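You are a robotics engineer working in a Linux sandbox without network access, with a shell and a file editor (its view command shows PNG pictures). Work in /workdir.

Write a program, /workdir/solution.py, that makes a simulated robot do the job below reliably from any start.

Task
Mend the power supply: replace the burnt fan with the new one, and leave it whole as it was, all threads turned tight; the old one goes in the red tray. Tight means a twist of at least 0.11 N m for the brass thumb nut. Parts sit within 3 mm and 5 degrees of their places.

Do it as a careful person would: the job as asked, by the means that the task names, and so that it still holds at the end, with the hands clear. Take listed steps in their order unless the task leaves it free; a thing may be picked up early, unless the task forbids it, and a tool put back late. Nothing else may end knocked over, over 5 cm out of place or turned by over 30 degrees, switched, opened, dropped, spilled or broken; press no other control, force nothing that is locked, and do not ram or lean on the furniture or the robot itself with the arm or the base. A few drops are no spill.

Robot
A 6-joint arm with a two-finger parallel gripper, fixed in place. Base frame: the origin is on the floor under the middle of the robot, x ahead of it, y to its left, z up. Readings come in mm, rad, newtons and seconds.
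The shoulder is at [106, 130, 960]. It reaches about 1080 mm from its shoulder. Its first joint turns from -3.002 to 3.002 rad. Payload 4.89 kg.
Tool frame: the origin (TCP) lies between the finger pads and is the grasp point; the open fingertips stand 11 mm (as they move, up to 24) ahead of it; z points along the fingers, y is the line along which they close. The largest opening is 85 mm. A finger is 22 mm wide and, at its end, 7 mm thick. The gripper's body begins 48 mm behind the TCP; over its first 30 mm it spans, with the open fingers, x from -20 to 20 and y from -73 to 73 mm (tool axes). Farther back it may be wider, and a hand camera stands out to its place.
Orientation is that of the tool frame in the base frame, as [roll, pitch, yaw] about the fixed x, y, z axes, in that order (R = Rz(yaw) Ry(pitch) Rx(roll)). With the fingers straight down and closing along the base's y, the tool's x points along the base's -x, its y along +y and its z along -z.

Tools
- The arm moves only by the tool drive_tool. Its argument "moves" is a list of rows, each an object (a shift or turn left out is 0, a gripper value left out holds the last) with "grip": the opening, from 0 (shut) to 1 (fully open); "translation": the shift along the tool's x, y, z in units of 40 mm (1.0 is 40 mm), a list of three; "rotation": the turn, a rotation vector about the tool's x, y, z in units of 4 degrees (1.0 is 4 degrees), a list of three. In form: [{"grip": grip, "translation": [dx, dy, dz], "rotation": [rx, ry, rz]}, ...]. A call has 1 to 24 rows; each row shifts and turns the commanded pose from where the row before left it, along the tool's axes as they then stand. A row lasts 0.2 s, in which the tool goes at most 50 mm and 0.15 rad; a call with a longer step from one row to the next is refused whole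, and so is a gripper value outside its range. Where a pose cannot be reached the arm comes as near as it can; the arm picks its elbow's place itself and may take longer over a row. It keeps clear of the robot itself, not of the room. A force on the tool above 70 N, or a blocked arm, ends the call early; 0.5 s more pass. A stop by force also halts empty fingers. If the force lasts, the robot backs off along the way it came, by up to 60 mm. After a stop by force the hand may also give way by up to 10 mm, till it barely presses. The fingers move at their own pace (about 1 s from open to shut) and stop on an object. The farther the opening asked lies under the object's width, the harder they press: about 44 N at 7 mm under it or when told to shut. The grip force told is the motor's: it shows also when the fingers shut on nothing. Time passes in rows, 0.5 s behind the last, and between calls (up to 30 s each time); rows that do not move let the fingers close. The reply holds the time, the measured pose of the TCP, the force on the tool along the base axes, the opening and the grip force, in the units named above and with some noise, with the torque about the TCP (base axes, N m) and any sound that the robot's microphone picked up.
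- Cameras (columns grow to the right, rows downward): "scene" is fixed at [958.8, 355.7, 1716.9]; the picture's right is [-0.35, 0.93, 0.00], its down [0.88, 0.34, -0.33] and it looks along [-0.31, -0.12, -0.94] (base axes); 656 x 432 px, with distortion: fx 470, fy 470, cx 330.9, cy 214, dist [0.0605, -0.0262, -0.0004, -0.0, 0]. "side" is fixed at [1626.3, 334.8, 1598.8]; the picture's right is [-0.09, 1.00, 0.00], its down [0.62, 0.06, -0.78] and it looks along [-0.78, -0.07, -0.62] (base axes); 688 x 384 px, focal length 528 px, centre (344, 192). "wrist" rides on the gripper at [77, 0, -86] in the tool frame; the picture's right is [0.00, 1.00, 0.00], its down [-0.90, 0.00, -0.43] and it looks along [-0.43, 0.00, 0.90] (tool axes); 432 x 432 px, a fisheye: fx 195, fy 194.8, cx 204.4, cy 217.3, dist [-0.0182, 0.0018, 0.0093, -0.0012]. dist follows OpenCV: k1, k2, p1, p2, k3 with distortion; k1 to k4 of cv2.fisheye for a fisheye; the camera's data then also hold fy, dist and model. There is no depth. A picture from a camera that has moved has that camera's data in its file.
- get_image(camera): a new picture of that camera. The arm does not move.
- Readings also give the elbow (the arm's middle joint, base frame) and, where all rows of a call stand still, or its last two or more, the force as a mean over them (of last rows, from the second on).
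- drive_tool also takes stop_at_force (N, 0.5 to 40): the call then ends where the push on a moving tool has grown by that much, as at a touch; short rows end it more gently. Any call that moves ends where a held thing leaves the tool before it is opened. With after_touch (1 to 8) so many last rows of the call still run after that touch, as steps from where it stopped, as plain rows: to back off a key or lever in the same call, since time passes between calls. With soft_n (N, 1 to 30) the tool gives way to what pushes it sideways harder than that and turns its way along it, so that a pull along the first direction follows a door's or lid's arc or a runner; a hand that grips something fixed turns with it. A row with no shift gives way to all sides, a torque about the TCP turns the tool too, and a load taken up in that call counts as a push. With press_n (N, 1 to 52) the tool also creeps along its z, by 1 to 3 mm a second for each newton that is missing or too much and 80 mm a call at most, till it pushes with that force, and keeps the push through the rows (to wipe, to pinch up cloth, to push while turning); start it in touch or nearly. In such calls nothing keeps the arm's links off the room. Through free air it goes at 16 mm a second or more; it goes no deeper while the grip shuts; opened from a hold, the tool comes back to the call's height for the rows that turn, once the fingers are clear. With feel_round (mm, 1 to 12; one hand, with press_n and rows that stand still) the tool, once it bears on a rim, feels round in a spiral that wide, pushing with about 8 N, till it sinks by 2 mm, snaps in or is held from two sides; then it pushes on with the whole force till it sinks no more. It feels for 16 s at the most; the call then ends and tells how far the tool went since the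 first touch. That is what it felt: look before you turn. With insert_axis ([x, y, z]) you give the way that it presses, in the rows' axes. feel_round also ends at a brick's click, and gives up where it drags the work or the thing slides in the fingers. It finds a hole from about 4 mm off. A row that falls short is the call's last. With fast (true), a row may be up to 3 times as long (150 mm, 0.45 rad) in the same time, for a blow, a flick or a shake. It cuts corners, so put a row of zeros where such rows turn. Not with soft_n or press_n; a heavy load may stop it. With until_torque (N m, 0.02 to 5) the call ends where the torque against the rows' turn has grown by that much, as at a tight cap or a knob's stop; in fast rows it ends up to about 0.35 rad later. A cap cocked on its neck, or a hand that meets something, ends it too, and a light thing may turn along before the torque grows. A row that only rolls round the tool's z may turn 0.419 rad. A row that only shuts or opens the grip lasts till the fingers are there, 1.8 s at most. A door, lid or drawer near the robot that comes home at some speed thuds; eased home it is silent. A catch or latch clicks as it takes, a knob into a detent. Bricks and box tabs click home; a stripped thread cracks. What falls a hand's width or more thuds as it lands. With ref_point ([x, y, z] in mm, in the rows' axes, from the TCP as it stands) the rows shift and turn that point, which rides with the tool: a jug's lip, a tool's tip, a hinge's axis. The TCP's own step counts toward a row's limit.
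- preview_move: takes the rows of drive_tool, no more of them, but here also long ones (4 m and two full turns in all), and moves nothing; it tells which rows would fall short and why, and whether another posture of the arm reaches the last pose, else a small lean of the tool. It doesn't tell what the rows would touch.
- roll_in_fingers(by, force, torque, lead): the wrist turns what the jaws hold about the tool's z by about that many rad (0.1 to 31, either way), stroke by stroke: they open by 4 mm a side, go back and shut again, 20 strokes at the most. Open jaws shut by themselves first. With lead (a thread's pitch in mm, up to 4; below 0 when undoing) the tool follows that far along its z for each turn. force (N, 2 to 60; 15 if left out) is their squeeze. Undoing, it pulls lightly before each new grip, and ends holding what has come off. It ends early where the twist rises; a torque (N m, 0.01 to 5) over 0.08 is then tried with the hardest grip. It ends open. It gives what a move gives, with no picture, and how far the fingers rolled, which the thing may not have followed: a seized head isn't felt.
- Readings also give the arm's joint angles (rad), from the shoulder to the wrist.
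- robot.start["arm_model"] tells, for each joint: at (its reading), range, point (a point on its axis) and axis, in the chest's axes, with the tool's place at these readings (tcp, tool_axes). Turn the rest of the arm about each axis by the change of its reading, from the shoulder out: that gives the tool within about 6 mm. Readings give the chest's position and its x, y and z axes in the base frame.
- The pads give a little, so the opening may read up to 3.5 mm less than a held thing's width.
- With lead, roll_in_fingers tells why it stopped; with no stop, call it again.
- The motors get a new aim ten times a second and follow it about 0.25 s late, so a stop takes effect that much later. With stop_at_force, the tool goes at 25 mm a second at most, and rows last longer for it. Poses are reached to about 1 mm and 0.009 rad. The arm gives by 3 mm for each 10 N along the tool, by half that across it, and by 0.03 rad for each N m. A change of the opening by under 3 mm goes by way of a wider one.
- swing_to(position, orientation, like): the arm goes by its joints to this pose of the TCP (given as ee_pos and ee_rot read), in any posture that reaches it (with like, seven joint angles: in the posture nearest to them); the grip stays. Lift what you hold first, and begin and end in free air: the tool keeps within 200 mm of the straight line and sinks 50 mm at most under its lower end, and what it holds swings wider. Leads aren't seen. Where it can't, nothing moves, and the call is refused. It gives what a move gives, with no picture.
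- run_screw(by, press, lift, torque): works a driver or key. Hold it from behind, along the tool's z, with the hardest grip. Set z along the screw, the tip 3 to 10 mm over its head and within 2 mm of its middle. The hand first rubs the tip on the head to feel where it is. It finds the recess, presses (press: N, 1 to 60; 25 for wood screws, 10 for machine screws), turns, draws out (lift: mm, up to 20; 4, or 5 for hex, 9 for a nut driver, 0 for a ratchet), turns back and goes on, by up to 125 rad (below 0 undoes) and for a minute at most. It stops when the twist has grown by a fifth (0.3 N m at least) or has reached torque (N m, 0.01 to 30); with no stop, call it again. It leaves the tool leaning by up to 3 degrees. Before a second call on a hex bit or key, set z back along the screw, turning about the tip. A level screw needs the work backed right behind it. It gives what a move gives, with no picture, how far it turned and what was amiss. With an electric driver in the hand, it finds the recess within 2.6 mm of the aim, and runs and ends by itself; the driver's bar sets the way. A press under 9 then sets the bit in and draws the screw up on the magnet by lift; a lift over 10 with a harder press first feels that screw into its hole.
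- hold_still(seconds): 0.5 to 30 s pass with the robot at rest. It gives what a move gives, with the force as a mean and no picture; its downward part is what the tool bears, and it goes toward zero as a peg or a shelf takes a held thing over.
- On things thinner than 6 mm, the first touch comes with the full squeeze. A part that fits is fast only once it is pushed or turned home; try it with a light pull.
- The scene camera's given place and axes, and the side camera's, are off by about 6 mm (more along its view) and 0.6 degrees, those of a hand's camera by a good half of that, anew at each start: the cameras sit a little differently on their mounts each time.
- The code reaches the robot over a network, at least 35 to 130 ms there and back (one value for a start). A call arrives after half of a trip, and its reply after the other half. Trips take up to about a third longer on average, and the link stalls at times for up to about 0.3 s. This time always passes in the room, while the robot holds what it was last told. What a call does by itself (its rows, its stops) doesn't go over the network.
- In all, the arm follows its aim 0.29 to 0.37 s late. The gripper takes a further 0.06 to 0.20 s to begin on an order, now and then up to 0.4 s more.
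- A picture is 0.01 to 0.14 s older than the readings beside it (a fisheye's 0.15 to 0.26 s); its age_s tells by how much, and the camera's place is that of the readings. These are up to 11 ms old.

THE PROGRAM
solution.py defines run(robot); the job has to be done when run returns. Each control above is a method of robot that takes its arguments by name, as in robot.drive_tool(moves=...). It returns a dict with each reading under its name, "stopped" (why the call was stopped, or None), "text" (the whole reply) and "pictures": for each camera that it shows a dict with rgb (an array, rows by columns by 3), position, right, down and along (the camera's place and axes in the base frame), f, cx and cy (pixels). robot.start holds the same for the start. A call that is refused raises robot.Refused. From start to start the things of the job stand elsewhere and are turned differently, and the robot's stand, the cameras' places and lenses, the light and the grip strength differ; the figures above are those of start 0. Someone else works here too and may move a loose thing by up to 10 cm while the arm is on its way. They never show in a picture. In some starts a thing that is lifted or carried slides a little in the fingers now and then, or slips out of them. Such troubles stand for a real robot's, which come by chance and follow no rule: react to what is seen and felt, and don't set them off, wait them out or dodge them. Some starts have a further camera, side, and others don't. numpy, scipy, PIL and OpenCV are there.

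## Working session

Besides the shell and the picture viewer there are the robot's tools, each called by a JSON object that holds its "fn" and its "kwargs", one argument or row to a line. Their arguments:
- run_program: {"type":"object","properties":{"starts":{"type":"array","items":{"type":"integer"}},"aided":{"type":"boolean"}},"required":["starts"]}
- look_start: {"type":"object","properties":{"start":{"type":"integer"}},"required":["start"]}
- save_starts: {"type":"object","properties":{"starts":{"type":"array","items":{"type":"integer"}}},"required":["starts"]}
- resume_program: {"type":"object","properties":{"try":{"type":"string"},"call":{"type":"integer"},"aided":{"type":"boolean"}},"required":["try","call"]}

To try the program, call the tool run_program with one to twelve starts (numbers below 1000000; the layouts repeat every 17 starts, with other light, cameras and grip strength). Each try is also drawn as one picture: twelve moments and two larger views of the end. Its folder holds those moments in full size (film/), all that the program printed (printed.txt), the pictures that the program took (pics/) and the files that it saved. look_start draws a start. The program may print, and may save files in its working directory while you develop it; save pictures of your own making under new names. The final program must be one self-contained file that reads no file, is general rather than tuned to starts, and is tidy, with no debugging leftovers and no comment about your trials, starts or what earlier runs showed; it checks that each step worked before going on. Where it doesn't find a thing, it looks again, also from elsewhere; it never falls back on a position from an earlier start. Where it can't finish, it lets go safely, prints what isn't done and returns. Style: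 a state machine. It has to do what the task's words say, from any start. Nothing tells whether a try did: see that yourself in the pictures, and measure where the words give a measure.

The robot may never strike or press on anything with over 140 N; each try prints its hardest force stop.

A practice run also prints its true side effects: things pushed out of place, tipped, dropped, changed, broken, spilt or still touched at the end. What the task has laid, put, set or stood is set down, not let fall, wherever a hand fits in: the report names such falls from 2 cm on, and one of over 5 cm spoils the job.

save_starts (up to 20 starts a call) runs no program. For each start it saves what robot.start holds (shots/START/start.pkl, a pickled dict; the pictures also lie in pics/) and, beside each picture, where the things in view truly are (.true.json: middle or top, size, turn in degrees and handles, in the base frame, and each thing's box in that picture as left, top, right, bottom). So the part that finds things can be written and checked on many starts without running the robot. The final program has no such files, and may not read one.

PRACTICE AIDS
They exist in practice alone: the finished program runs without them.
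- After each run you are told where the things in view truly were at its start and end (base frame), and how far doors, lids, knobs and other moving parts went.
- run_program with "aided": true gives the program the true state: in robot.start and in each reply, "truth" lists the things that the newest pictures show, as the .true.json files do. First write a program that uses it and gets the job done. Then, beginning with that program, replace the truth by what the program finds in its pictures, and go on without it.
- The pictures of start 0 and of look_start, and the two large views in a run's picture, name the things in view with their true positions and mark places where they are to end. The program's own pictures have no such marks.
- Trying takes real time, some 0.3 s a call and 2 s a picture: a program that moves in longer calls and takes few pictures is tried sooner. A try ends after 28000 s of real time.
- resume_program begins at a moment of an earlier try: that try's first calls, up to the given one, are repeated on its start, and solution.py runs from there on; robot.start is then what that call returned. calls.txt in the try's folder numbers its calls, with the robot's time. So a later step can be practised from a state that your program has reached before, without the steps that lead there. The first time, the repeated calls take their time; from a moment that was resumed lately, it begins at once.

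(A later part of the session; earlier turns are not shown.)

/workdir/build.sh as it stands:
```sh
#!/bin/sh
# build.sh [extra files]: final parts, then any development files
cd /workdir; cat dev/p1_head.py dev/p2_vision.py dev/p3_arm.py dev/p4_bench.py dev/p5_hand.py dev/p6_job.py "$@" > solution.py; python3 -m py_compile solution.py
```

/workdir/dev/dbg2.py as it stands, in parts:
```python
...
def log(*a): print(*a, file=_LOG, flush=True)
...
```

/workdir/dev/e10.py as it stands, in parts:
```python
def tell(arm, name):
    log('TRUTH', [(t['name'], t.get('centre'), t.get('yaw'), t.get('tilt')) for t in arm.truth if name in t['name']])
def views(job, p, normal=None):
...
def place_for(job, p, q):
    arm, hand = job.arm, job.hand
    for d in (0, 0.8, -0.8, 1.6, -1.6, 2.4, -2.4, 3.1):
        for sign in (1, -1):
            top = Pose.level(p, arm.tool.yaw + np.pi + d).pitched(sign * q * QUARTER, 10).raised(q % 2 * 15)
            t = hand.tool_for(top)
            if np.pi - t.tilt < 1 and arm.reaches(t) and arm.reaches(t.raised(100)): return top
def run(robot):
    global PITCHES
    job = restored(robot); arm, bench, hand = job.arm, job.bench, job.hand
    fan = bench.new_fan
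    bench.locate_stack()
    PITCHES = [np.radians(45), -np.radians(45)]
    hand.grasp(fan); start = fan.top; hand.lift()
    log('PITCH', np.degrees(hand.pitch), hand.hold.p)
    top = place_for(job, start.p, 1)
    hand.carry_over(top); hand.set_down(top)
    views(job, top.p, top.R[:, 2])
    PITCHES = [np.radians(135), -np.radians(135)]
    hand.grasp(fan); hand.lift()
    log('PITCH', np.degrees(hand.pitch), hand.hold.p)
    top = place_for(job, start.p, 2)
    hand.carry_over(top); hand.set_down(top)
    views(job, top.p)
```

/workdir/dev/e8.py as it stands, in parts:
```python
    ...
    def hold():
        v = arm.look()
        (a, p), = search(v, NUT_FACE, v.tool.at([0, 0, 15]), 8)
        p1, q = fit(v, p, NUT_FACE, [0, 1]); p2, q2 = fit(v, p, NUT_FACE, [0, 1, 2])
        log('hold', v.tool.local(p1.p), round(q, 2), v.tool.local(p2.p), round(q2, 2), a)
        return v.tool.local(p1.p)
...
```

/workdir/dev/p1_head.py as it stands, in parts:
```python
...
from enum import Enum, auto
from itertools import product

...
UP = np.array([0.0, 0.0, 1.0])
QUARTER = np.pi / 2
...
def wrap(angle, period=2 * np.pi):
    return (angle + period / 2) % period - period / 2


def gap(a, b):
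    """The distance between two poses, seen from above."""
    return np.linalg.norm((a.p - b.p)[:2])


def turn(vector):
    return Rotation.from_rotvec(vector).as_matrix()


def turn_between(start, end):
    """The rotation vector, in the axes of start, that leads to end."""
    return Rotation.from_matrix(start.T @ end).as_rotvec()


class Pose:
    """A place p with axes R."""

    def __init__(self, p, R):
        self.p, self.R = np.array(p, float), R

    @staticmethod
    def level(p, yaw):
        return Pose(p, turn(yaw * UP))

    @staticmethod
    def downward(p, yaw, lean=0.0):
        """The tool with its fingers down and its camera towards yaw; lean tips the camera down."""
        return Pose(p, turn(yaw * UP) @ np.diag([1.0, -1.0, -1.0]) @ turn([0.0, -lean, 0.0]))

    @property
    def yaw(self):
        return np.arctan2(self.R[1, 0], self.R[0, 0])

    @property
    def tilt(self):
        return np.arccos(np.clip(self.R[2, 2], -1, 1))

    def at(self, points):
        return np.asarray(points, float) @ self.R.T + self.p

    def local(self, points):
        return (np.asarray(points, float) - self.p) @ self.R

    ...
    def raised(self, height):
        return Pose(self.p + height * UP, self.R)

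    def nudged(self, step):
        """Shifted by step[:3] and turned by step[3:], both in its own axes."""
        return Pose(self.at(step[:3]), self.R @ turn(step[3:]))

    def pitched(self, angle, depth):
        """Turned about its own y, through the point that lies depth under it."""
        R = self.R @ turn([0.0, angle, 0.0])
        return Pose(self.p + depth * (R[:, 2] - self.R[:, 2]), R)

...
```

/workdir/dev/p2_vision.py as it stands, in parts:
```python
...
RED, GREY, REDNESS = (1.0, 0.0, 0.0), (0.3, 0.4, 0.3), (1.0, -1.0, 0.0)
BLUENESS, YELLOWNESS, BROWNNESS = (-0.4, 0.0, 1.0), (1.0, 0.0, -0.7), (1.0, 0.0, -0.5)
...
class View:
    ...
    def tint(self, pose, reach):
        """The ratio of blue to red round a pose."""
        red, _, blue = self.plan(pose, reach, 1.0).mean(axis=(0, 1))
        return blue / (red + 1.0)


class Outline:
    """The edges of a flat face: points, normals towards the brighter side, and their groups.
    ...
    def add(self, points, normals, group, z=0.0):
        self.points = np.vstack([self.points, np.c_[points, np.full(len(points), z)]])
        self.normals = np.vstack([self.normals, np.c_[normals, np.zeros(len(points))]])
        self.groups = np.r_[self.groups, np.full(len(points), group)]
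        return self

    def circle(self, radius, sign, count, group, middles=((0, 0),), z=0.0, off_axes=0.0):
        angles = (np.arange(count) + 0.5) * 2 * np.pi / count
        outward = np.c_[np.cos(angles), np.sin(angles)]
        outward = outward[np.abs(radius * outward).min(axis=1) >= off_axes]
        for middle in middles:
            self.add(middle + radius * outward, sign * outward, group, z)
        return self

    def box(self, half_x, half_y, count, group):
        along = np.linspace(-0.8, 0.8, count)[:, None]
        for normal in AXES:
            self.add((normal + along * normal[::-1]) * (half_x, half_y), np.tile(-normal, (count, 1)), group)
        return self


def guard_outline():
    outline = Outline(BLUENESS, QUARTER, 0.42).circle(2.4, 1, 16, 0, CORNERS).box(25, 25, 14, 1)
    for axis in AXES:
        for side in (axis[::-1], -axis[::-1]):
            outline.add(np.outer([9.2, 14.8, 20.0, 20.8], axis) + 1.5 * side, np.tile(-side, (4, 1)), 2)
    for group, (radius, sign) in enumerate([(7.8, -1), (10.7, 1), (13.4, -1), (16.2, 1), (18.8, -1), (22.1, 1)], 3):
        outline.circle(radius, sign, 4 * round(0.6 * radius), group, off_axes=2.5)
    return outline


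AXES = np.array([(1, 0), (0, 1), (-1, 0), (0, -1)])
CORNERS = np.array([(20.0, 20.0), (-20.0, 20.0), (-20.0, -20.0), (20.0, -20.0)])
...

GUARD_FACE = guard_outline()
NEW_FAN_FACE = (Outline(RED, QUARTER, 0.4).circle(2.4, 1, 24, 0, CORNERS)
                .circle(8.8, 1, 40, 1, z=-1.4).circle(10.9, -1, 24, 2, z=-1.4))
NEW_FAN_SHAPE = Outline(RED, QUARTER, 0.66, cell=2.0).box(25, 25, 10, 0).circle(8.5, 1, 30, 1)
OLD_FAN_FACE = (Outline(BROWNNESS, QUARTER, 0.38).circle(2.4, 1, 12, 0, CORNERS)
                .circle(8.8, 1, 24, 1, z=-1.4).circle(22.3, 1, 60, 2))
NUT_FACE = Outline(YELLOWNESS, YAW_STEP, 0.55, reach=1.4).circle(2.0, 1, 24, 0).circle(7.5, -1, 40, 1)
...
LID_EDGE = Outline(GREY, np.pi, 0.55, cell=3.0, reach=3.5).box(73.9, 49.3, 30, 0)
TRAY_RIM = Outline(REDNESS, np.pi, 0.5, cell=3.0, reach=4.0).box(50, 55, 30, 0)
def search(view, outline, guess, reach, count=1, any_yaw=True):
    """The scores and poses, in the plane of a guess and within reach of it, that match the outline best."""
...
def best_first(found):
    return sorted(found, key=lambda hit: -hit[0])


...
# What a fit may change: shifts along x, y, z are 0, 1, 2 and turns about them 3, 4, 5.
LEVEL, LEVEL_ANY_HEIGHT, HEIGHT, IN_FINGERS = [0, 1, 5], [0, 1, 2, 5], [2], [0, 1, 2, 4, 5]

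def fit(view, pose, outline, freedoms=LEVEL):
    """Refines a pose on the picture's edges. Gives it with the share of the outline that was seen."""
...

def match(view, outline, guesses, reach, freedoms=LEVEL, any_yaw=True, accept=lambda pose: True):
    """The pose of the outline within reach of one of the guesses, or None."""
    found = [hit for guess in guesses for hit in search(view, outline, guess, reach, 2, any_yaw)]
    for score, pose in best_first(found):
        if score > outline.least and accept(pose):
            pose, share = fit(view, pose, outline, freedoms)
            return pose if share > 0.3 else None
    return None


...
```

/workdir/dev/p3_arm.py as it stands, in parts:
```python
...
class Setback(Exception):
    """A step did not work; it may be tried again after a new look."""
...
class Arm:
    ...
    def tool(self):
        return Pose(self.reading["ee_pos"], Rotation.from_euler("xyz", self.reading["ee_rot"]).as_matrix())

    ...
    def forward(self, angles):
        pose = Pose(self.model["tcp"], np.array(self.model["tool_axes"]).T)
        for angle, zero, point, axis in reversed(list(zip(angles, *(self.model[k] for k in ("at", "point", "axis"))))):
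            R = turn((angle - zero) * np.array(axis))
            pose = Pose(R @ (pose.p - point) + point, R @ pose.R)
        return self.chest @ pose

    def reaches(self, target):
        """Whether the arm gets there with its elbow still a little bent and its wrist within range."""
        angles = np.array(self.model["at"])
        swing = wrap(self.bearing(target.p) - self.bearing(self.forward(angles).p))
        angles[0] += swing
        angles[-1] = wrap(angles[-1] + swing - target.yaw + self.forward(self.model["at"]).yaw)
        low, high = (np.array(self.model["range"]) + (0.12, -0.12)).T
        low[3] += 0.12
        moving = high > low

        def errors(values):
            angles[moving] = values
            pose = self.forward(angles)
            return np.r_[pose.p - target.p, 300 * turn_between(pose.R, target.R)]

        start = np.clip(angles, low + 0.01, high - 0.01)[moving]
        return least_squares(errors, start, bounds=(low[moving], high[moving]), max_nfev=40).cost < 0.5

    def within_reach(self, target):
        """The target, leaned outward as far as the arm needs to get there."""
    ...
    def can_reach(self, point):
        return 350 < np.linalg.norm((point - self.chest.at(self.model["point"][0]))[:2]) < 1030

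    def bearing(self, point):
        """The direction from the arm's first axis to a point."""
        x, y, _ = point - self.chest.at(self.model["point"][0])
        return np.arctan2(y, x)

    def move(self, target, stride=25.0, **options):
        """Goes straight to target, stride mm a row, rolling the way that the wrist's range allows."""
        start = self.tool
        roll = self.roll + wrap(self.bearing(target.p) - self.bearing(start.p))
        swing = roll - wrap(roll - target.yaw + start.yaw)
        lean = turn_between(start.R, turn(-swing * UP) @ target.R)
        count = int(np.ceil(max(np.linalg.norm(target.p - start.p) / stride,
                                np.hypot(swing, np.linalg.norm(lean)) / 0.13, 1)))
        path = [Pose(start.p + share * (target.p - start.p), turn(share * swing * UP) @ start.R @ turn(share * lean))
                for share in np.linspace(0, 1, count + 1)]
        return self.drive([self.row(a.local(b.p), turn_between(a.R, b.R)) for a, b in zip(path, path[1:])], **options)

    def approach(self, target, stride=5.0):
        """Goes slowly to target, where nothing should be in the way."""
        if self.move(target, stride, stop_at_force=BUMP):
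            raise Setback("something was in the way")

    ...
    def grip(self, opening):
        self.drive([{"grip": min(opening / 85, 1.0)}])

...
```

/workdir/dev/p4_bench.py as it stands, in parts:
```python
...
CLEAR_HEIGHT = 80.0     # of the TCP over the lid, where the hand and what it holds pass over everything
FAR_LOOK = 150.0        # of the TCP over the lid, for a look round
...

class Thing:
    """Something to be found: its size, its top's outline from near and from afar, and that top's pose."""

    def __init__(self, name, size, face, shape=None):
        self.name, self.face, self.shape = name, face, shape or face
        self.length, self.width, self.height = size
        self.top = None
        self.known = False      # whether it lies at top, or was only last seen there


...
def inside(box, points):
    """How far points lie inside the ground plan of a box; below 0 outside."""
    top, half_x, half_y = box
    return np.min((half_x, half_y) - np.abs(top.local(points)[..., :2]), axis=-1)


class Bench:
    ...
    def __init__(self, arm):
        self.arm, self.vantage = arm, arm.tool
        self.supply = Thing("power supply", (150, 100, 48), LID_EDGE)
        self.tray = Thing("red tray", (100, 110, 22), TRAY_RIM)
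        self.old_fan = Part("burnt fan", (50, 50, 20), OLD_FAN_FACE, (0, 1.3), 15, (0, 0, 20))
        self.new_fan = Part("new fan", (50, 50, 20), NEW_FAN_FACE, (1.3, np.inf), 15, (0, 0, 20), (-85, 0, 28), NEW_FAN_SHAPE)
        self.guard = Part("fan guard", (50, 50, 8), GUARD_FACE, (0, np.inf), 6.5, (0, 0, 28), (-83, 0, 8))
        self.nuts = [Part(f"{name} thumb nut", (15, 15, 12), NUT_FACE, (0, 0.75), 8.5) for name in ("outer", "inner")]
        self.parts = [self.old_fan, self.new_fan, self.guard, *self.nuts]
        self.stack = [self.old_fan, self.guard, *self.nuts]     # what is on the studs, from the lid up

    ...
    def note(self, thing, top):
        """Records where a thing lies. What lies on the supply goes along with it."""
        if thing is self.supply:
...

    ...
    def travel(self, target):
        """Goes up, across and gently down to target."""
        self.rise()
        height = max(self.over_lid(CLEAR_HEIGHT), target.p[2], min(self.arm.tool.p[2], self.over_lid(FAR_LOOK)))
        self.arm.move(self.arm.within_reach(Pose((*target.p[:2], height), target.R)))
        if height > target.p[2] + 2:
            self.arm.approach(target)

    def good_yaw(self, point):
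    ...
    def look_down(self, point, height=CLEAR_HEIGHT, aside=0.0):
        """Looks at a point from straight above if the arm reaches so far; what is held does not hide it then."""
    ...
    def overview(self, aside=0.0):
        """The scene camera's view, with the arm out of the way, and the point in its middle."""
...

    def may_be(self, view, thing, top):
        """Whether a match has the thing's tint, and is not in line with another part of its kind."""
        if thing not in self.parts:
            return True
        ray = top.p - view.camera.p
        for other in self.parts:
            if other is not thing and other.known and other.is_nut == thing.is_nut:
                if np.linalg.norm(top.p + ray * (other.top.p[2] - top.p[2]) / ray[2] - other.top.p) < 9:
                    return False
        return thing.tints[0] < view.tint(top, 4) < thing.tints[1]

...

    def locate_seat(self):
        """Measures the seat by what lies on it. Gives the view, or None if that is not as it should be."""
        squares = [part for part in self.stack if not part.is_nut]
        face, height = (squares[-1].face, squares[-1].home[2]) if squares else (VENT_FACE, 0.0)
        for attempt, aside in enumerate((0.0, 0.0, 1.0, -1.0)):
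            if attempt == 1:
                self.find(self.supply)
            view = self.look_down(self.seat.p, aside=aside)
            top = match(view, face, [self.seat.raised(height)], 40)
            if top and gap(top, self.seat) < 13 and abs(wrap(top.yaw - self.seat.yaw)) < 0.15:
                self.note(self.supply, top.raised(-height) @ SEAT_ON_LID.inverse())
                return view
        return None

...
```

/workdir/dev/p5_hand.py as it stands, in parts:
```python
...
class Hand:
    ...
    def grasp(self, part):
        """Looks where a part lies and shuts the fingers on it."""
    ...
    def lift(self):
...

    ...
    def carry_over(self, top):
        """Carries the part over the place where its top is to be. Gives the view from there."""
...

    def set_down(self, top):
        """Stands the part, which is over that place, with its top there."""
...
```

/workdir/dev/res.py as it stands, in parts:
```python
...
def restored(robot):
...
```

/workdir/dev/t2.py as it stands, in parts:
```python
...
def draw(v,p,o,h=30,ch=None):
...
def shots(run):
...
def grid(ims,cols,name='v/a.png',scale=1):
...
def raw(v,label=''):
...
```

```bash
cd /workdir; grep -v "# shot" runs/021_start32/log.txt | cut -c1-220 | tail -42; cat > /tmp/a.py <<'EOF'
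exec(open('dev/t2.py').read())
S=shots('021_start32'); print(len(S))
grid([raw(v,f'#{k}') for k,v in enumerate(S) if k>=2],4,scale=1)
EOF
python3 /tmp/a.py
```

```text
  . 592.7 drive 7 {} [423.4, 781.5, 878.6] [-3.136, 0.782, -2.066] F [0.2, -0.1, 0.0] Tz -0.02 w 61.5 0.0 j7 -0.084  
  . 597.5 drive 20 {'stop_at_force': 8.0} [423.8, 782.1, 780.5] [-3.136, 0.782, -2.066] F [-0.5, 1.0, 1.1] Tz 0.01 w 61.5 0.1 j7 -0.084  
  . 598.5 drive 1 {} [425.2, 781.2, 777.1] [3.138, 0.789, -2.08] F [0.6, 0.0, 0.1] Tz 0.01 w 61.5 0.1 j7 -0.075  
  . 599.4 drive 1 {} [423.8, 781.9, 776.9] [3.139, 0.789, -2.072] F [0.5, 0.4, 0.2] Tz 0.02 w 61.5 0.1 j7 -0.08  
  . 601.7 drive 1 {} [423.8, 781.9, 777.1] [3.139, 0.789, -2.072] F [-0.7, -0.1, 1.3] Tz 0.0 w 49.9 45.7 j7 -0.08  
  . 606.6 drive 21 {'stop_at_force': 8.0} [424.0, 781.3, 876.9] [3.139, 0.789, -2.072] F [-0.1, 0.4, 0.5] Tz -0.01 w 49.9 46.3 j7 -0.08  
  . 607.6 drive 1 {} [424.0, 781.4, 876.9] [3.139, 0.789, -2.072] F [1.2, -1.1, 0.2] Tz 0.03 w 49.9 45.8 j7 -0.08  
PITCH 45.00000000000001 [-5.09  0.   15.68]
  . 611.1 drive 18 {} [417.0, 794.2, 877.8] [-3.142, -0.299, -0.963] F [-0.3, -0.3, 0.1] Tz 0.03 w 49.9 45.3 j7 -1.093  out of reach, approached as far as the arm can: row 13 (row 13: joint 3 at its end (1 is at the shou
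  . 612.1 drive 1 {} [417.1, 794.1, 877.5] [3.14, -0.299, -0.963] F [-0.2, 0.3, 1.0] Tz -0.01 w 49.9 45.9 j7 -1.093  
  . 616.3 drive 17 {'stop_at_force': 8.0} [417.4, 802.1, 796.6] [3.141, -0.784, -0.471] F [0.1, -0.3, 0.5] Tz -0.01 w 49.9 45.6 j7 -1.44  
  . 619.0 drive 18 {'stop_at_force': 3.0} [416.7, 802.7, 790.1] [3.141, -0.784, -0.471] F [0.2, 0.3, 1.0] Tz -0.03 w 49.9 46.1 j7 -1.438 stopped in row 10: the force on the tool changed by as much as was asked 
  . 620.3 drive 1 {} [416.7, 802.7, 790.1] [3.141, -0.784, -0.471] F [-0.4, -0.8, -0.5] Tz -0.01 w 59.0 0.1 j7 -1.438  
  . 624.7 drive 18 {'stop_at_force': 8.0} [416.9, 802.3, 876.5] [3.141, -0.784, -0.471] F [0.6, -0.2, -0.3] Tz 0.0 w 59.0 0.1 j7 -1.438  
  . 625.9 drive 14 {} [417.5, 801.3, 881.4] [-3.133, -0.726, -0.587] F [0.9, 1.0, 0.4] Tz 0.01 w 59.0 0.1 j7 -1.319  out of reach, approached as far as the arm can: row 2 (row 2: joint 3 at its end (1 is at the shoulder)
  . 626.8 drive 1 {} [417.3, 801.1, 881.2] [-3.135, -0.726, -0.587] F [0.1, 0.4, -0.2] Tz -0.02 w 59.0 0.0 j7 -1.319  
TRUTH [('new fan', [432.0, 795.0, 775.0], -94.0, 90), ('blue fan guard', [534.0, 602.0, 802.0], -6.0, 0), ('burnt fan', [722.0, 488.0, 764.0], 49.0, 0)]
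  . 629.0 drive 6 {} [422.5, 799.5, 948.0] [3.138, -0.004, -0.792] F [0.8, 1.1, -0.2] Tz 0.0 w 59.0 0.0 j7 -1.356  
  . 630.0 drive 1 {} [422.6, 799.4, 948.1] [3.14, -0.002, -0.792] F [-0.5, -0.2, -0.6] Tz 0.01 w 59.0 0.1 j7 -1.356  
TRUTH [('new fan', [432.0, 795.0, 775.0], -94.0, 90), ('blue fan guard', [534.0, 602.0, 802.0], -6.0, 0), ('burnt fan', [722.0, 488.0, 764.0], 49.0, 0)]
  . 632.9 drive 10 {} [422.6, 799.4, 947.9] [3.14, -0.002, -2.002] F [0.5, 0.6, -0.2] Tz -0.01 w 59.0 0.0 j7 -0.148  
  . 636.6 drive 15 {'stop_at_force': 8.0} [421.4, 799.0, 877.4] [-3.137, 0.002, -2.0] F [0.1, -0.4, -0.2] Tz 0.02 w 59.0 0.2 j7 -0.148  
  . 637.6 drive 1 {} [421.5, 799.0, 877.5] [-3.137, 0.002, -2.0] F [0.4, -1.0, 0.4] Tz 0.0 w 59.0 0.0 j7 -0.148  
TRUTH [('new fan', [432.0, 795.0, 775.0], -94.0, 90), ('blue fan guard', [534.0, 602.0, 802.0], -6.0, 0), ('burnt fan', [722.0, 488.0, 764.0], 49.0, 0)]
  . 640.5 drive 10 {} [423.5, 799.5, 876.6] [-3.138, 0.003, -0.791] F [0.6, -0.4, -0.6] Tz 0.01 w 59.0 0.1 j7 -1.36  
  . 641.4 drive 1 {} [423.5, 799.5, 876.8] [-3.138, 0.003, -0.792] F [0.1, 0.4, -0.5] Tz 0.0 w 59.0 0.1 j7 -1.36  
TRUTH [('new fan', [432.0, 795.0, 775.0], -94.0, 90), ('blue fan guard', [534.0, 602.0, 802.0], -6.0, 0), ('burnt fan', [722.0, 488.0, 764.0], 49.0, 0)]
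  . 644.0 drive 8 {} [288.7, 866.6, 878.4] [-3.14, 0.0, -1.831] F [0.0, -0.3, 0.1] Tz 0.02 w 59.0 0.0 j7 -0.148  
  . 645.0 drive 1 {} [289.1, 866.3, 878.8] [3.141, 0.002, -1.829] F [-0.3, -0.2, -0.4] Tz 0.04 w 59.0 0.2 j7 -0.15  
TRUTH [('new fan', [432.0, 795.0, 775.0], -94.0, 90), ('blue fan guard', [534.0, 602.0, 802.0], -6.0, 0), ('burnt fan', [722.0, 488.0, 764.0], 49.0, 0)]
  . 649.2 drive 12 {} [555.3, 732.8, 878.2] [3.14, -0.007, -2.167] F [-0.3, 0.7, 0.0] Tz 0.0 w 59.0 0.1 j7 -0.15  
  . 650.2 drive 1 {} [555.3, 732.8, 878.1] [3.14, -0.007, -2.167] F [0.8, 1.0, -0.2] Tz 0.01 w 59.0 0.1 j7 -0.15  
TRUTH [('new fan', [432.0, 795.0, 775.0], -94.0, 90), ('blue fan guard', [534.0, 602.0, 802.0], -6.0, 0), ('burnt fan', [722.0, 488.0, 764.0], 49.0, 0)]
  . 655.4 drive 22 {} [73.8, 569.4, 1084.9] [3.138, 0.005, 3.138] F [-0.4, 0.6, 0.2] Tz -0.02 w 59.0 0.0 j7 1.314  
  . 657.2 drive 1 {} [73.7, 569.4, 1085.1] [3.138, 0.005, 3.138] F [-0.1, 0.2, 0.3] Tz 0.0 w 61.7 0.1 j7 1.314  
  . 662.4 drive 22 {} [445.9, 787.2, 945.1] [3.14, 0.786, -0.472] F [0.4, 0.2, -0.1] Tz -0.01 w 61.7 0.1 j7 -2.023  
  . 667.9 drive 24 {'stop_at_force': 8.0} [446.4, 787.9, 826.9] [3.138, 0.787, -0.471] F [-0.3, 0.6, -0.6] Tz -0.03 w 61.7 0.1 j7 -2.023  
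  . 670.1 drive 7 {'stop_at_force': 8.0} [445.7, 786.8, 792.4] [3.138, 0.787, -0.471] F [-0.2, -0.5, -0.2] Tz 0.03 w 61.7 0.1 j7 -2.025  
  . 671.0 drive 1 {} [447.5, 787.5, 789.4] [3.138, 0.787, -0.471] F [-0.4, 0.0, -0.1] Tz -0.02 w 61.7 0.0 j7 -2.025  
  . 672.0 drive 1 {} [446.7, 786.1, 789.3] [3.138, 0.787, -0.471] F [-0.1, 0.3, 0.0] Tz -0.04 w 61.7 0.0 j7 -2.025  
  . 674.3 drive 1 {} [446.8, 786.2, 789.5] [3.138, 0.787, -0.471] F [-0.3, 0.6, 0.7] Tz -0.01 w 50.0 44.9 j7 -2.025  
  . 678.5 drive 18 {'stop_at_force': 8.0} [447.0, 786.7, 871.7] [3.138, 0.787, -0.471] F [0.5, -0.6, -0.9] Tz -0.02 w 0.2 36.3 j7 -2.025 stopped in row 18: the held thing left the tool 
10
```

View /workdir/v/a.png

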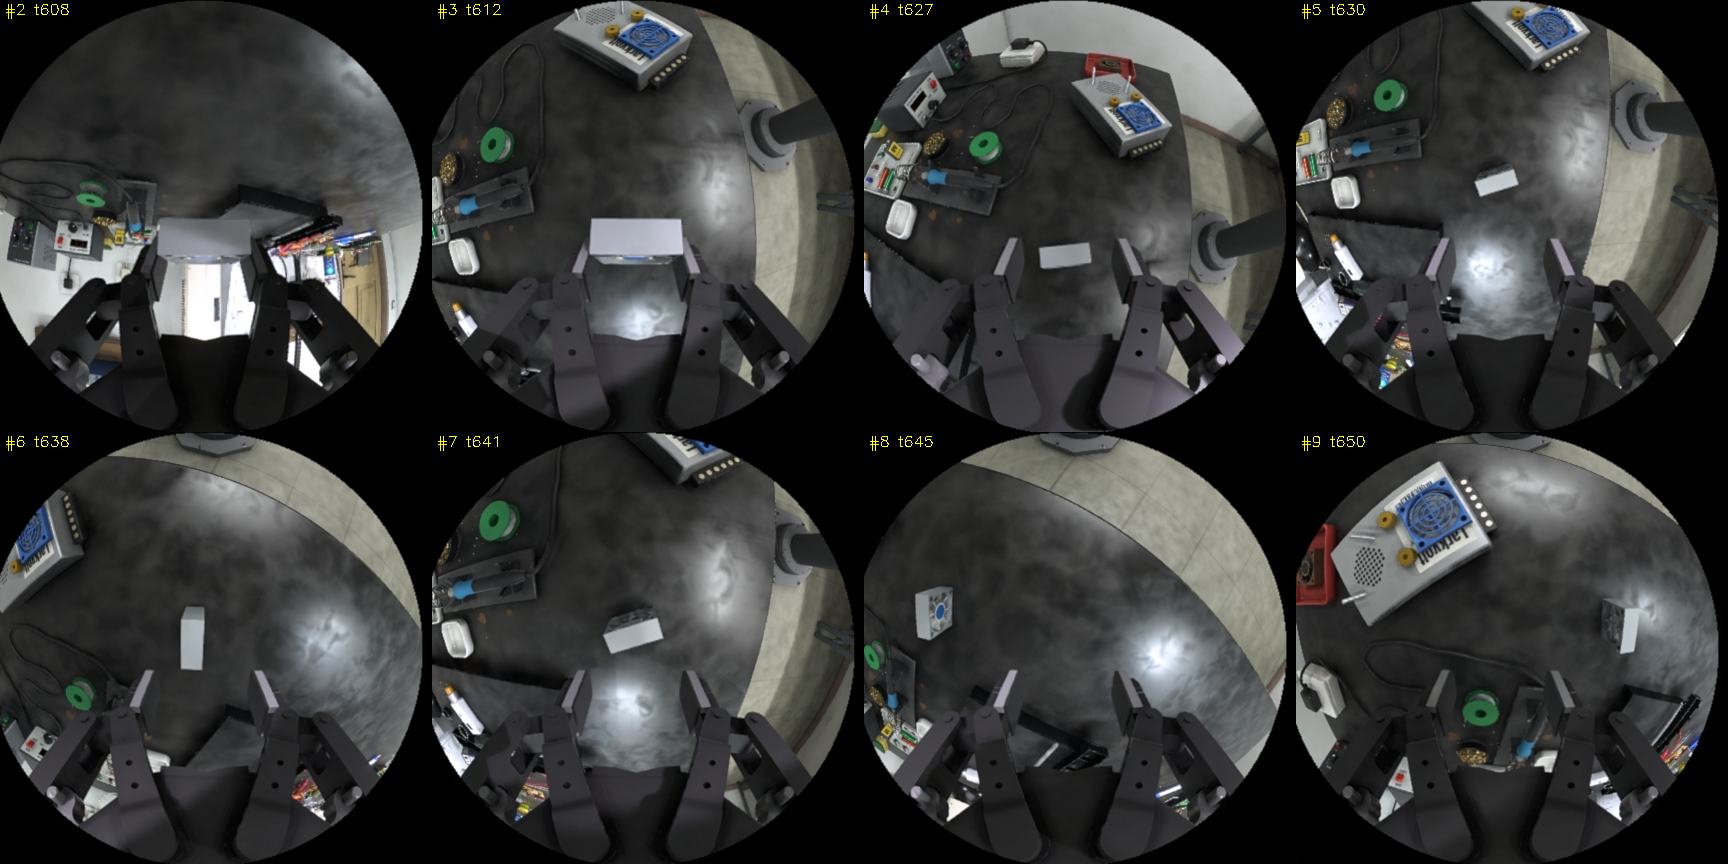

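```bash
cd /workdir; grep -c "out of reach" runs/018_*/log.txt | tr '\n' ' '; cat > /tmp/a.py <<'EOF'
exec(open('dev/t2.py').read())
S=shots('021_start32')
# pose of fan on edge
for k in (8,9):
    print([t for t in S[k].truth if t['name']=='new fan'])
ims=[]
c=np.array([432,795,775.])
for k,s in ((8,1),(9,-1)):
    v=S[k]
    yaw=-0.471+np.pi
    n=np.array([np.cos(yaw),np.sin(yaw),0])*s
    R=np.c_[np.cross(UP,n),UP,n]
    p=Pose(c+10*n,R)
    print(v.camera.p, p.local(v.camera.p))
    ims.append(draw(v,p,NEW_FAN_FACE,h=40))
grid(ims,2,scale=1.5)
EOF
python3 /tmp/a.py
```

```text
runs/018_start17/log.txt:1 runs/018_start18/log.txt:0 runs/018_start21/log.txt:0 runs/018_start22/log.txt:0 runs/018_start23/log.txt:0 runs/018_start24/log.txt:0 runs/018_start26/log.txt:0 runs/018_start27/log.txt:0 runs/018_start28/log.txt:0 runs/018_start32/log.txt:1 runs/018_start33/log.txt:0 runs/018_start36/log.txt:0 [{'name': 'new fan', 'centre': [432.0, 795.0, 775.0], 'size': [50.0, 50.0, 20.0], 'yaw': -94.0, 'tilt': 90, 'foot_top_z': [750.0, 800.0]}]
[{'name': 'new fan', 'centre': [432.0, 795.0, 775.0], 'size': [50.0, 50.0, 20.0], 'yaw': -94.0, 'tilt': 90, 'foot_top_z': [750.0, 800.0]}]
[270.54 795.88 963.47] [ 72.48 188.47 134.28]
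swell [ 0.1  -0.23 -0.28] clear [0.67 0.85 0.62]
[514.94 673.11 963.42] [-70.98 188.42 119.22]
swell [ 0.03 -0.05  0.06] clear [0.41 0.1  0.33]
```

View /workdir/v/a.png

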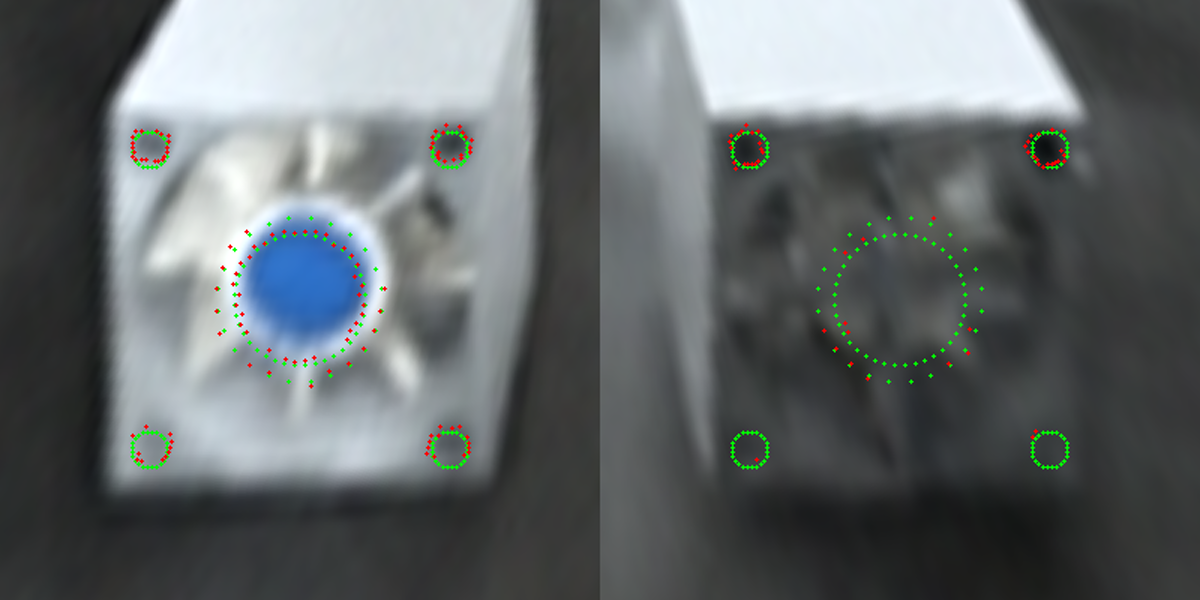

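```bash
cd /workdir; grep -h -B3 -A3 "out of reach" runs/018_start17/log.txt runs/018_start32/log.txt | grep -v "# shot" | cut -c1-330; python3 - <<'EOF'
import pickle
s=pickle.load(open('/workdir/runs/018_start32/states.pkl','rb'))
print(s['model'])
EOF
```

```text
    fit GUARD_FACE [0, 1, 5] [779.29 462.34 825.15] -22.5 tilt 0.0 share 0.68 tool [78.09 -1.66 53.09]
    match GUARD_FACE 40 [(0.64, [779.0, 462.0, 825.0]), (0.14, [749.0, 477.0, 825.0])] OK tint 2.40
  . 1203.0 drive 4 {} [851.3, 432.5, 923.2] [3.14, 0.004, 2.744] F [-0.1, 0.5, 0.0] Tz 0.02 w 27.3 0.1 j7 0.749  out of reach, approached as far as the arm can: row 3 (row 3: joint 3 at its end (1 is at the shoulder); short by 9.0 mm and 0.0 rad)
--
SETBACK fit fan guard 819.8 Setback('the fingers have no room at the fan guard') ['fit', 'take', 'grasp', 'plan_grasp']
STATE give_up fan guard 819.8
  . 821.6 drive 1 {} [812.5, 606.2, 877.6] [3.141, 0.253, -2.466] F [-0.8, -0.3, 0.1] Tz 0.0 w 38.9 0.0 j7 -0.141  
  . 823.0 drive 4 {} [812.4, 606.5, 921.7] [3.141, 0.253, -2.466] F [0.2, 0.1, 0.2] Tz -0.01 w 38.9 0.1 j7 -0.14  out of reach, approached as far as the arm can: row 3 (row 3: joint 3 at its end (1 is at the shoulder); short by 9.0 mm and 0.0 rad)
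{'at': [1.30795, 0.159, 0.0, 1.54531, 1.70431, 1.5708, 1.30778], 'range': [[-2.96706, 2.96706], [-1.65806, 1.95477], [0.0, 0.0], [0.03491, 2.86234], [-1.15192, 4.76475], [-2.96706, 2.96706], [-3.05433, 3.05433]], 'point': [[60.0, 0.0, 0.0], [-73.3, 35.9, 0.0], [-73.3, 35.9, 0.0], [70.7, 66.8, 419.6], [171.7, 442.0, 367.5], [49.1, 475.0, 367.5], [75.0, 571.5, 267.5]], 'axis': [[0.0, 0.0, 1.0], [-0.9656, 0.2599, 0.0], [0.0, 0.0, 0.0], [-0.9656, 0.2599, 0.0], [0.9656, -0.2599, 0.0], [-0.2599, -0.9656, -0.0001], [0.0, 0.0001, -1.0]], 'slides': [False, False, False, False, False, False, False], 'tcp': [75.0, 571.5, 125.4], 'tool_axes': [[-1.0, -0.0001, 0.0], [-0.0001, 1.0, 0.0001], [0.0, 0.0001, -1.0]]}
```

```bash
cd /workdir; python3 - <<'EOF'
import re
def sub(path, old, new, count=1):
    s=open(path).read()
    assert s.count(old)>=1, (path, old)
    assert count!=1 or s.count(old)==1, (path, old, s.count(old))
    open(path,'w').write(s.replace(old,new))
P1,P2,P3,P4,P5,P6=[f'dev/{n}.py' for n in ('p1_head','p2_vision','p3_arm','p4_bench','p5_hand','p6_job')]

sub(P1,'''class Pose:
    """A place p with axes R."""
''','''def lean_and_roll(start, end):
    """The rotation vector (base axes) that brings start's z onto end's, and the turn about z that is then left."""
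    axis = np.cross(start[:, 2], end[:, 2])
    lean = axis * np.arctan2(np.linalg.norm(axis), start[:, 2] @ end[:, 2]) / (np.linalg.norm(axis) + 1e-12)
    return lean, turn_between(turn(lean) @ start, end)[2]


class Pose:
    """A place p with axes R."""
''')

sub(P3,'''    def reaches(self, target):
        """Whether the arm gets there with its elbow still a little bent and its wrist within range."""
        angles = np.array(self.model["at"])
        swing = wrap(self.bearing(target.p) - self.bearing(self.forward(angles).p))
        angles[0] += swing
        angles[-1] = wrap(angles[-1] + swing - target.yaw + self.forward(self.model["at"]).yaw)
''','''    def posture(self, target):
        """The joint angles that come nearest to target, with the elbow a little bent and the wrist within range."""
        angles, swing = np.array(self.reading["joint angles"]), self.swing(target)
        angles[0] += swing
        angles[-1] = wrap(angles[-1] + swing + lean_and_roll(self.tool.R, target.R)[1])
''')
sub(P3,'''        return least_squares(errors, start, bounds=(low[moving], high[moving]), max_nfev=40).cost < 0.5
''','''        angles[moving] = least_squares(errors, start, bounds=(low[moving], high[moving]), max_nfev=40).x
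        return angles

    def reaches(self, target):
        pose = self.forward(self.posture(target))
        return np.linalg.norm(pose.p - target.p) < 1 and np.linalg.norm(turn_between(pose.R, target.R)) < 0.003
''')
sub(P3,'''    def move(self, target, stride=25.0, **options):
        """Goes straight to target, stride mm a row, rolling the way that the wrist's range allows."""
        start = self.tool
        roll = self.roll + wrap(self.bearing(target.p) - self.bearing(start.p))
        swing = roll - wrap(roll - target.yaw + start.yaw)
        lean = turn_between(start.R, turn(-swing * UP) @ target.R)
        count = int(np.ceil(max(np.linalg.norm(target.p - start.p) / stride,
                                np.hypot(swing, np.linalg.norm(lean)) / 0.13, 1)))
        path = [Pose(start.p + share * (target.p - start.p), turn(share * swing * UP) @ start.R @ turn(share * lean))
                for share in np.linspace(0, 1, count + 1)]
''','''    def swing(self, target):
        """About how far the first joint turns on the way to target."""
        return wrap(self.bearing(target.p) - self.bearing(self.tool.p))

    def move(self, target, stride=25.0, **options):
        """Goes straight to target, stride mm a row, rolling the way that the wrist's range allows."""
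        start = self.tool
        lean, roll = lean_and_roll(start.R, target.R)
        allowed = self.posture(target)[-1] - self.roll - self.swing(target)
        roll = allowed + wrap(roll - allowed)
        count = int(np.ceil(max(np.linalg.norm(target.p - start.p) / stride,
                                np.hypot(roll, np.linalg.norm(lean)) / 0.13, 1)))
        path = [Pose(start.p + share * (target.p - start.p), turn(share * lean) @ start.R @ turn(share * roll * UP))
                for share in np.linspace(0, 1, count + 1)]
''')

# outlines
sub(P2,'''def guard_outline():
    outline = Outline(BLUENESS, QUARTER, 0.42).circle(2.4, 1, 16, 0, CORNERS).box(25, 25, 14, 1)
    for axis in AXES:
        for side in (axis[::-1], -axis[::-1]):
            outline.add(np.outer([9.2, 14.8, 20.0, 20.8], axis) + 1.5 * side, np.tile(-side, (4, 1)), 2)
    for group, (radius, sign) in enumerate([(7.8, -1), (10.7, 1), (13.4, -1), (16.2, 1), (18.8, -1), (22.1, 1)], 3):
        outline.circle(radius, sign, 4 * round(0.6 * radius), group, off_axes=2.5)
    return outline
''','''def guard_outline(depth):
    """The guard's frame, with its grille that far behind it."""
    outline = Outline(BLUENESS, QUARTER, 0.42).circle(2.4, 1, 16, 0, CORNERS).box(25, 25, 14, 1)
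    for axis in AXES:
        for side in (axis[::-1], -axis[::-1]):
            outline.add(np.outer([9.2, 14.8, 20.0, 20.8], axis) + 1.5 * side, np.tile(-side, (4, 1)), 2, -depth)
    for group, (radius, sign) in enumerate([(7.8, -1), (10.7, 1), (13.4, -1), (16.2, 1), (18.8, -1)], 3):
        outline.circle(radius, sign, 4 * round(0.6 * radius), group, z=-depth, off_axes=2.5)
    return outline.circle(22.1, 1, 52, 8, off_axes=2.5)
''')
sub(P2,'''GUARD_FACE = guard_outline()
''','''GUARD_FACE, GUARD_BACK = guard_outline(0.0), guard_outline(6.0)
GUARD_SHAPE = Outline(BLUENESS, QUARTER, 0.6, cell=2.0).box(25, 25, 10, 0)
''')
sub(P2,'''OLD_FAN_FACE = (''','''NEW_FAN_BACK = Outline(RED, QUARTER, 0.5).circle(2.4, 1, 24, 0, CORNERS).box(25, 25, 14, 1)
NEW_FAN_FRAME = Outline(RED, QUARTER, 0.7, cell=2.0).box(25, 25, 10, 0)
NEW_FAN_EDGE = Outline(RED, np.pi, 0.7, cell=2.0).box(10, 25, 10, 0)
OLD_FAN_FACE = (''')
sub(P2,'''LEVEL, LEVEL_ANY_HEIGHT, HEIGHT, IN_FINGERS = [0, 1, 5], [0, 1, 2, 5], [2], [0, 1, 2, 4, 5]''',
'''HEIGHT, LEVEL, LEVEL_ANY_HEIGHT, IN_FINGERS, FREE = [2], [0, 1, 5], [0, 1, 2, 5], [0, 1, 2, 4, 5], [0, 1, 2, 3, 4, 5]''')

s=open(P4).read()
a=s.index('class Thing:'); b=s.index('    @property\n    def on_edge')
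s=s[:a]+'''# The steps from lying flat to lying propped up on something: lifted, and tilted about a level axis.
PROPPED = [(0, 0, lift, tilt * np.cos(way), tilt * np.sin(way), 0) for lift in (0, 6, 12, 18)
           for tilt, count in ((0, 1), (0.22, 6), (0.45, 12)) for way in np.arange(count) * 2 * np.pi / count]


class Side:
    """A side of a thing: its outlines from near and from afar, its tints, and its quarter turns from the top."""

    def __init__(self, face, shape=None, tints=(0, np.inf), quarters=0):
        self.face, self.shape, self.tints, self.quarters = face, shape or face, tints, quarters


BLUE, NOT_BLUE, BRASS = (1.3, np.inf), (0, 1.3), (0, 0.75)
OLD_FAN_SIDES = [Side(OLD_FAN_FACE, tints=NOT_BLUE)]
NEW_FAN_SIDES = [Side(NEW_FAN_FACE, NEW_FAN_SHAPE, BLUE), Side(NEW_FAN_BACK, NEW_FAN_FRAME, NOT_BLUE, 2),
                 Side(NEW_FAN_EDGE, tints=NOT_BLUE, quarters=1)]
GUARD_SIDES = [Side(GUARD_FACE, GUARD_SHAPE), Side(GUARD_BACK, GUARD_SHAPE, quarters=2)]
NUT_SIDES = [Side(NUT_FACE, tints=BRASS)]


class Thing:
    """Something to be found: its size, the sides that it is known by (the top first), and its top's pose."""

    def __init__(self, name, size, sides):
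        self.name, self.sides, self.face = name, sides, sides[0].face
        self.length, self.width, self.height = size
        self.top = None
        self.known = False      # whether it lies at top, or was only last seen there

    def extra_height(self, side):
        """How much taller it stands with that side up."""
        return side.quarters % 2 * (self.width - self.height)

    def top_from(self, side, pose):
        """The top's pose when that side is at this pose."""
        extra = self.extra_height(side)
        return pose.pitched(side.quarters * QUARTER, (self.height + extra) / 2) @ Pose.level(-extra / 2 * UP, 0.0)


class Part(Thing):
    """A thing of the supply: how deep it is gripped, where its top belongs, and where it may wait."""

    def __init__(self, name, size, sides, bite, home=None, spot=None):
        super().__init__(name, size, sides)
        self.bite, self.home, self.spot = bite, home, spot
        self.is_nut = sides is NUT_SIDES

'''+s[b:]
a=s.index('        self.supply = Thing('); b=s.index('        self.parts = [')
s=s[:a]+'''        self.supply = Thing("power supply", (150, 100, 48), [Side(LID_EDGE)])
        self.tray = Thing("red tray", (100, 110, 22), [Side(TRAY_RIM)])
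        self.old_fan = Part("burnt fan", (50, 50, 20), OLD_FAN_SIDES, 15, (0, 0, 20))
        self.new_fan = Part("new fan", (50, 50, 20), NEW_FAN_SIDES, 15, (0, 0, 20), (-85, 0, 28))
        self.guard = Part("fan guard", (50, 50, 8), GUARD_SIDES, 6.5, (0, 0, 28), (-83, 0, 8))
        self.nuts = [Part(f"{name} thumb nut", (15, 15, 12), NUT_SIDES, 8.5) for name in ("outer", "inner")]
'''+s[b:]
a=s.index('    def may_be('); b=s.index('    def locate_seat(')
s=s[:a]+'''    def may_be(self, view, thing, side, pose):
        """Whether a match has the side's tint, and is not in line with another part of the thing's kind."""
        ray = pose.p - view.camera.p
        for other in self.parts if thing in self.parts else ():
            if other is not thing and other.known and other.is_nut == thing.is_nut:
                if np.linalg.norm(pose.p + ray * (other.top.p[2] - pose.p[2]) / ray[2] - other.top.p) < 9:
                    return False
        return side.tints[0] <= view.tint(pose, 4) < side.tints[1]

    def sightings(self, thing, view, middle, reach=700):
        """Where a wide view shows what may be the thing, as poses that its top would have if it stood upright."""
        found, supports = [], self.supports(thing)
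        for support, side in product(supports, thing.sides):
            height, extra = support[0].p[2], thing.extra_height(side)
            guess = Pose.level((*middle[:2], height + thing.height + extra), thing.top.yaw if thing.top else 0.0)
            for score, pose in search(view, side.shape, guess, reach, 4):
                under = max(box[0].p[2] for box in supports if inside(box, pose.p) > 0)
                if score > side.shape.least and under == height and self.may_be(view, thing, side, pose):
                    found.append((score - 0.1 * bool(side.quarters), pose.raised(-extra)))
        return [top for _, top in best_first(found) if self.arm.can_reach(top.p)][:3]

    def guesses(self, thing, aside):
        """Where it is known to stand, then what is seen round there, then round what the scene camera shows."""
        def seen_round(rough):
            return self.sightings(thing, self.look_down(rough.p, FAR_LOOK, aside), rough.p, 200)

        if thing.known and thing.top.tilt < 0.1:
            yield thing.top
        if thing.top:
            yield from seen_round(thing.top)
        for top in self.sightings(thing, *self.overview(aside)):
            yield from seen_round(top)

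    def find(self, thing):
        """Looks at a thing from above, and for it if it is not there. Gives the view that showed it."""
        for aside in (0.0, 1.2, -1.2):
            for guess in self.guesses(thing, aside):
                view = self.look_down(guess.p, FAR_LOOK if thing is self.supply else CLEAR_HEIGHT, aside)
                astray = guess is not thing.top and thing in self.parts and not thing.is_nut
                if (self.recognise_astray if astray else self.recognise)(view, thing, guess, 30):
                    return view
        raise Setback(f"the {thing.name} was not found")

    def recognise(self, view, thing, guess, reach):
        """Notes a thing that stands upright within reach of a guess, and tells whether it does."""
        freedoms = LEVEL if self.arm.calibrated else LEVEL_ANY_HEIGHT
        top = match(view, thing.face, [guess], reach, freedoms, partial(self.may_be, view, thing, thing.sides[0]))
        if top:
            self.note(thing, top)
        return bool(top)

    def recognise_astray(self, view, part, guess, reach):
        """The same for a part that may have fallen, and lie propped up or on any side."""
        found = []
        for side in part.sides:
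            flat = guess.raised(part.extra_height(side))
            for guesses, freedoms in (([flat], LEVEL), ([flat.nudged(step) for step in PROPPED], FREE)):
                pose = match(view, side.face, guesses, reach, freedoms, partial(self.may_be, view, part, side))
                if pose:
                    pose, share = fit(view, pose, side.face, freedoms)
                    found.append((share - 0.02 * len(freedoms), part.top_from(side, pose)))
        if found:
            self.note(part, best_first(found)[0][1])
            if part.on_edge and self.look_down(part.top.at(150 * UP)).tint(part.top, 4) < BLUE[0]:
                self.note(part, part.top.pitched(np.pi, part.height / 2))
        return bool(found)

'''+s[b:]
open(P4,'w').write(s)
sub(P2,'freedoms=LEVEL, any_yaw=True, accept=lambda pose: True):','freedoms=LEVEL, accept=lambda pose: True, any_yaw=True):')
sub(P1,'from itertools import product','from functools import partial\nfrom itertools import product')
sub(P4,'''        self.arm.move(self.arm.within_reach(Pose((*target.p[:2], height), target.R)))
        if height > target.p[2] + 2:
            self.arm.approach(target)
''','''        above = self.arm.within_reach(Pose((*target.p[:2], height), target.R))
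        self.arm.move(above)
        if gap(self.arm.tool, above) > 10 or np.linalg.norm(turn_between(self.arm.tool.R, above.R)) > 0.1:
            raise Setback("the arm did not get there")
        if height > target.p[2] + 2:
            self.arm.approach(target)
''')
EOF
./build.sh; echo ok; tail -3 runs/021_start32/calls.txt
```

```text
ok
204 672.0 s drive_tool
205 674.3 s drive_tool
206 678.5 s drive_tool
```

```bash
cd /workdir; python3 - <<'EOF'
s=open('dev/e10.py').read()
i=s.index('def run(robot)')
s=s[:i]+'''def run(robot):
    job = restored(robot); arm, bench, hand = job.arm, job.bench, job.hand
    fan = bench.new_fan; fan.known = False
    arm.grip(30)
    bench.find(fan); log('FOUND', fan.top.p, fan.top.R[:, 2]); tell(arm, 'new fan')
    bench.note(fan, fan.top.pitched(np.pi, 10))
    p = fan.top.at((0, 0, -10)); p[2] = 769.7
    hand.grasp(fan); hand.lift()
    log('PITCH', np.degrees(hand.pitch), hand.hold.p)
    top = place_for(job, p, 0)
    hand.carry_over(top); hand.set_down(top)
    views(job, top.p)
'''
open('dev/e10.py','w').write(s)
EOF
./build.sh dev/dbg2.py dev/res.py dev/e10.py
```

```text
(no output)
```

{"fn": "resume_program", "kwargs": {
  "try": "021_start32",
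  "call": 206,
  "aided": true
}}

```text
start 32: the program crashed; ended at 704 s after 12 calls; force stops 0; side effects: psu fan is still touched; picture: runs/022_start32/film.png
truly, at the start (base frame, mm): power supply module middle [572.0, 597.0, 791.0], turned -6.0 degrees; new fan middle [431.0, 795.0, 760.0], turned 61.0 degrees; blue fan guard middle [614.0, 593.0, 822.0], turned -6.0 degrees; brass thumb nut middle [592.0, 575.0, 832.0], turned -6.0 degrees; brass thumb nut middle [636.0, 611.0, 832.0], turned -6.0 degrees; burnt fan middle [614.0, 593.0, 808.0], turned -6.0 degrees; red tray top [722.0, 488.0, 754.0], turned -41.0 degrees
truly, at the end (base frame, mm): power supply module middle [572.0, 597.0, 791.0], turned -6.0 degrees; new fan middle [351.0, 968.0, 858.0], turned -106.0 degrees; blue fan guard middle [534.0, 602.0, 802.0], turned -6.0 degrees; brass thumb nut middle [568.0, 576.0, 804.0], turned 173.0 degrees; brass thumb nut middle [572.0, 619.0, 804.0], turned 174.0 degrees; burnt fan middle [722.0, 488.0, 764.0], turned 49.0 degrees; red tray top [722.0, 488.0, 754.0], turned -41.0 degrees; large cross screwdriver middle [423.0, 1096.0, 795.0], turned -133.0 degrees; player top cover middle [500.0, 1108.0, 765.0], turned -50.0 degrees; player front panel middle [424.0, 1163.0, 789.0], turned 40.0 degrees; white vape middle [556.0, 1119.0, 791.0], turned -31.0 degrees; soldering iron middle [617.0, 893.0, 789.0], turned 45.0 degrees; cleaning dish middle [624.0, 1003.0, 760.0], turned -45.0 degrees; iron stand middle [625.0, 901.0, 779.0], turned -45.0 degrees; oval cap middle [539.0, 1179.0, 792.0], turned -67.0 degrees; red lead plug middle [414.0, 1251.0, 791.0], turned -68.0 degrees
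truly, parts that move: station power switch turns from -12 (shut) to 12 (open) degrees: -12 at the start, -12 to -12 on the way, -12 at the end; temperature dial turns from -125 (shut) to 125 (open) degrees: -125 at the start, -125 to -125 on the way, -125 at the end; top grey drawer unit drawer slides from 0 (shut) to 455 (open) mm: 0 at the start, 0 to 0 on the way, 0 at the end
Traceback (most recent call last):
  File "solution.py", line 1425, in run
    hand.grasp(fan); hand.lift()
    ~~~~~~~~~~^^^^^
  File "solution.py", line 873, in grasp
    grasp = self.plan_grasp(part)
  File "solution.py", line 863, in plan_grasp
    raise Setback(f"the hand cannot get at the {part.name}")
<run_path>.Setback: the hand cannot get at the new fan
```

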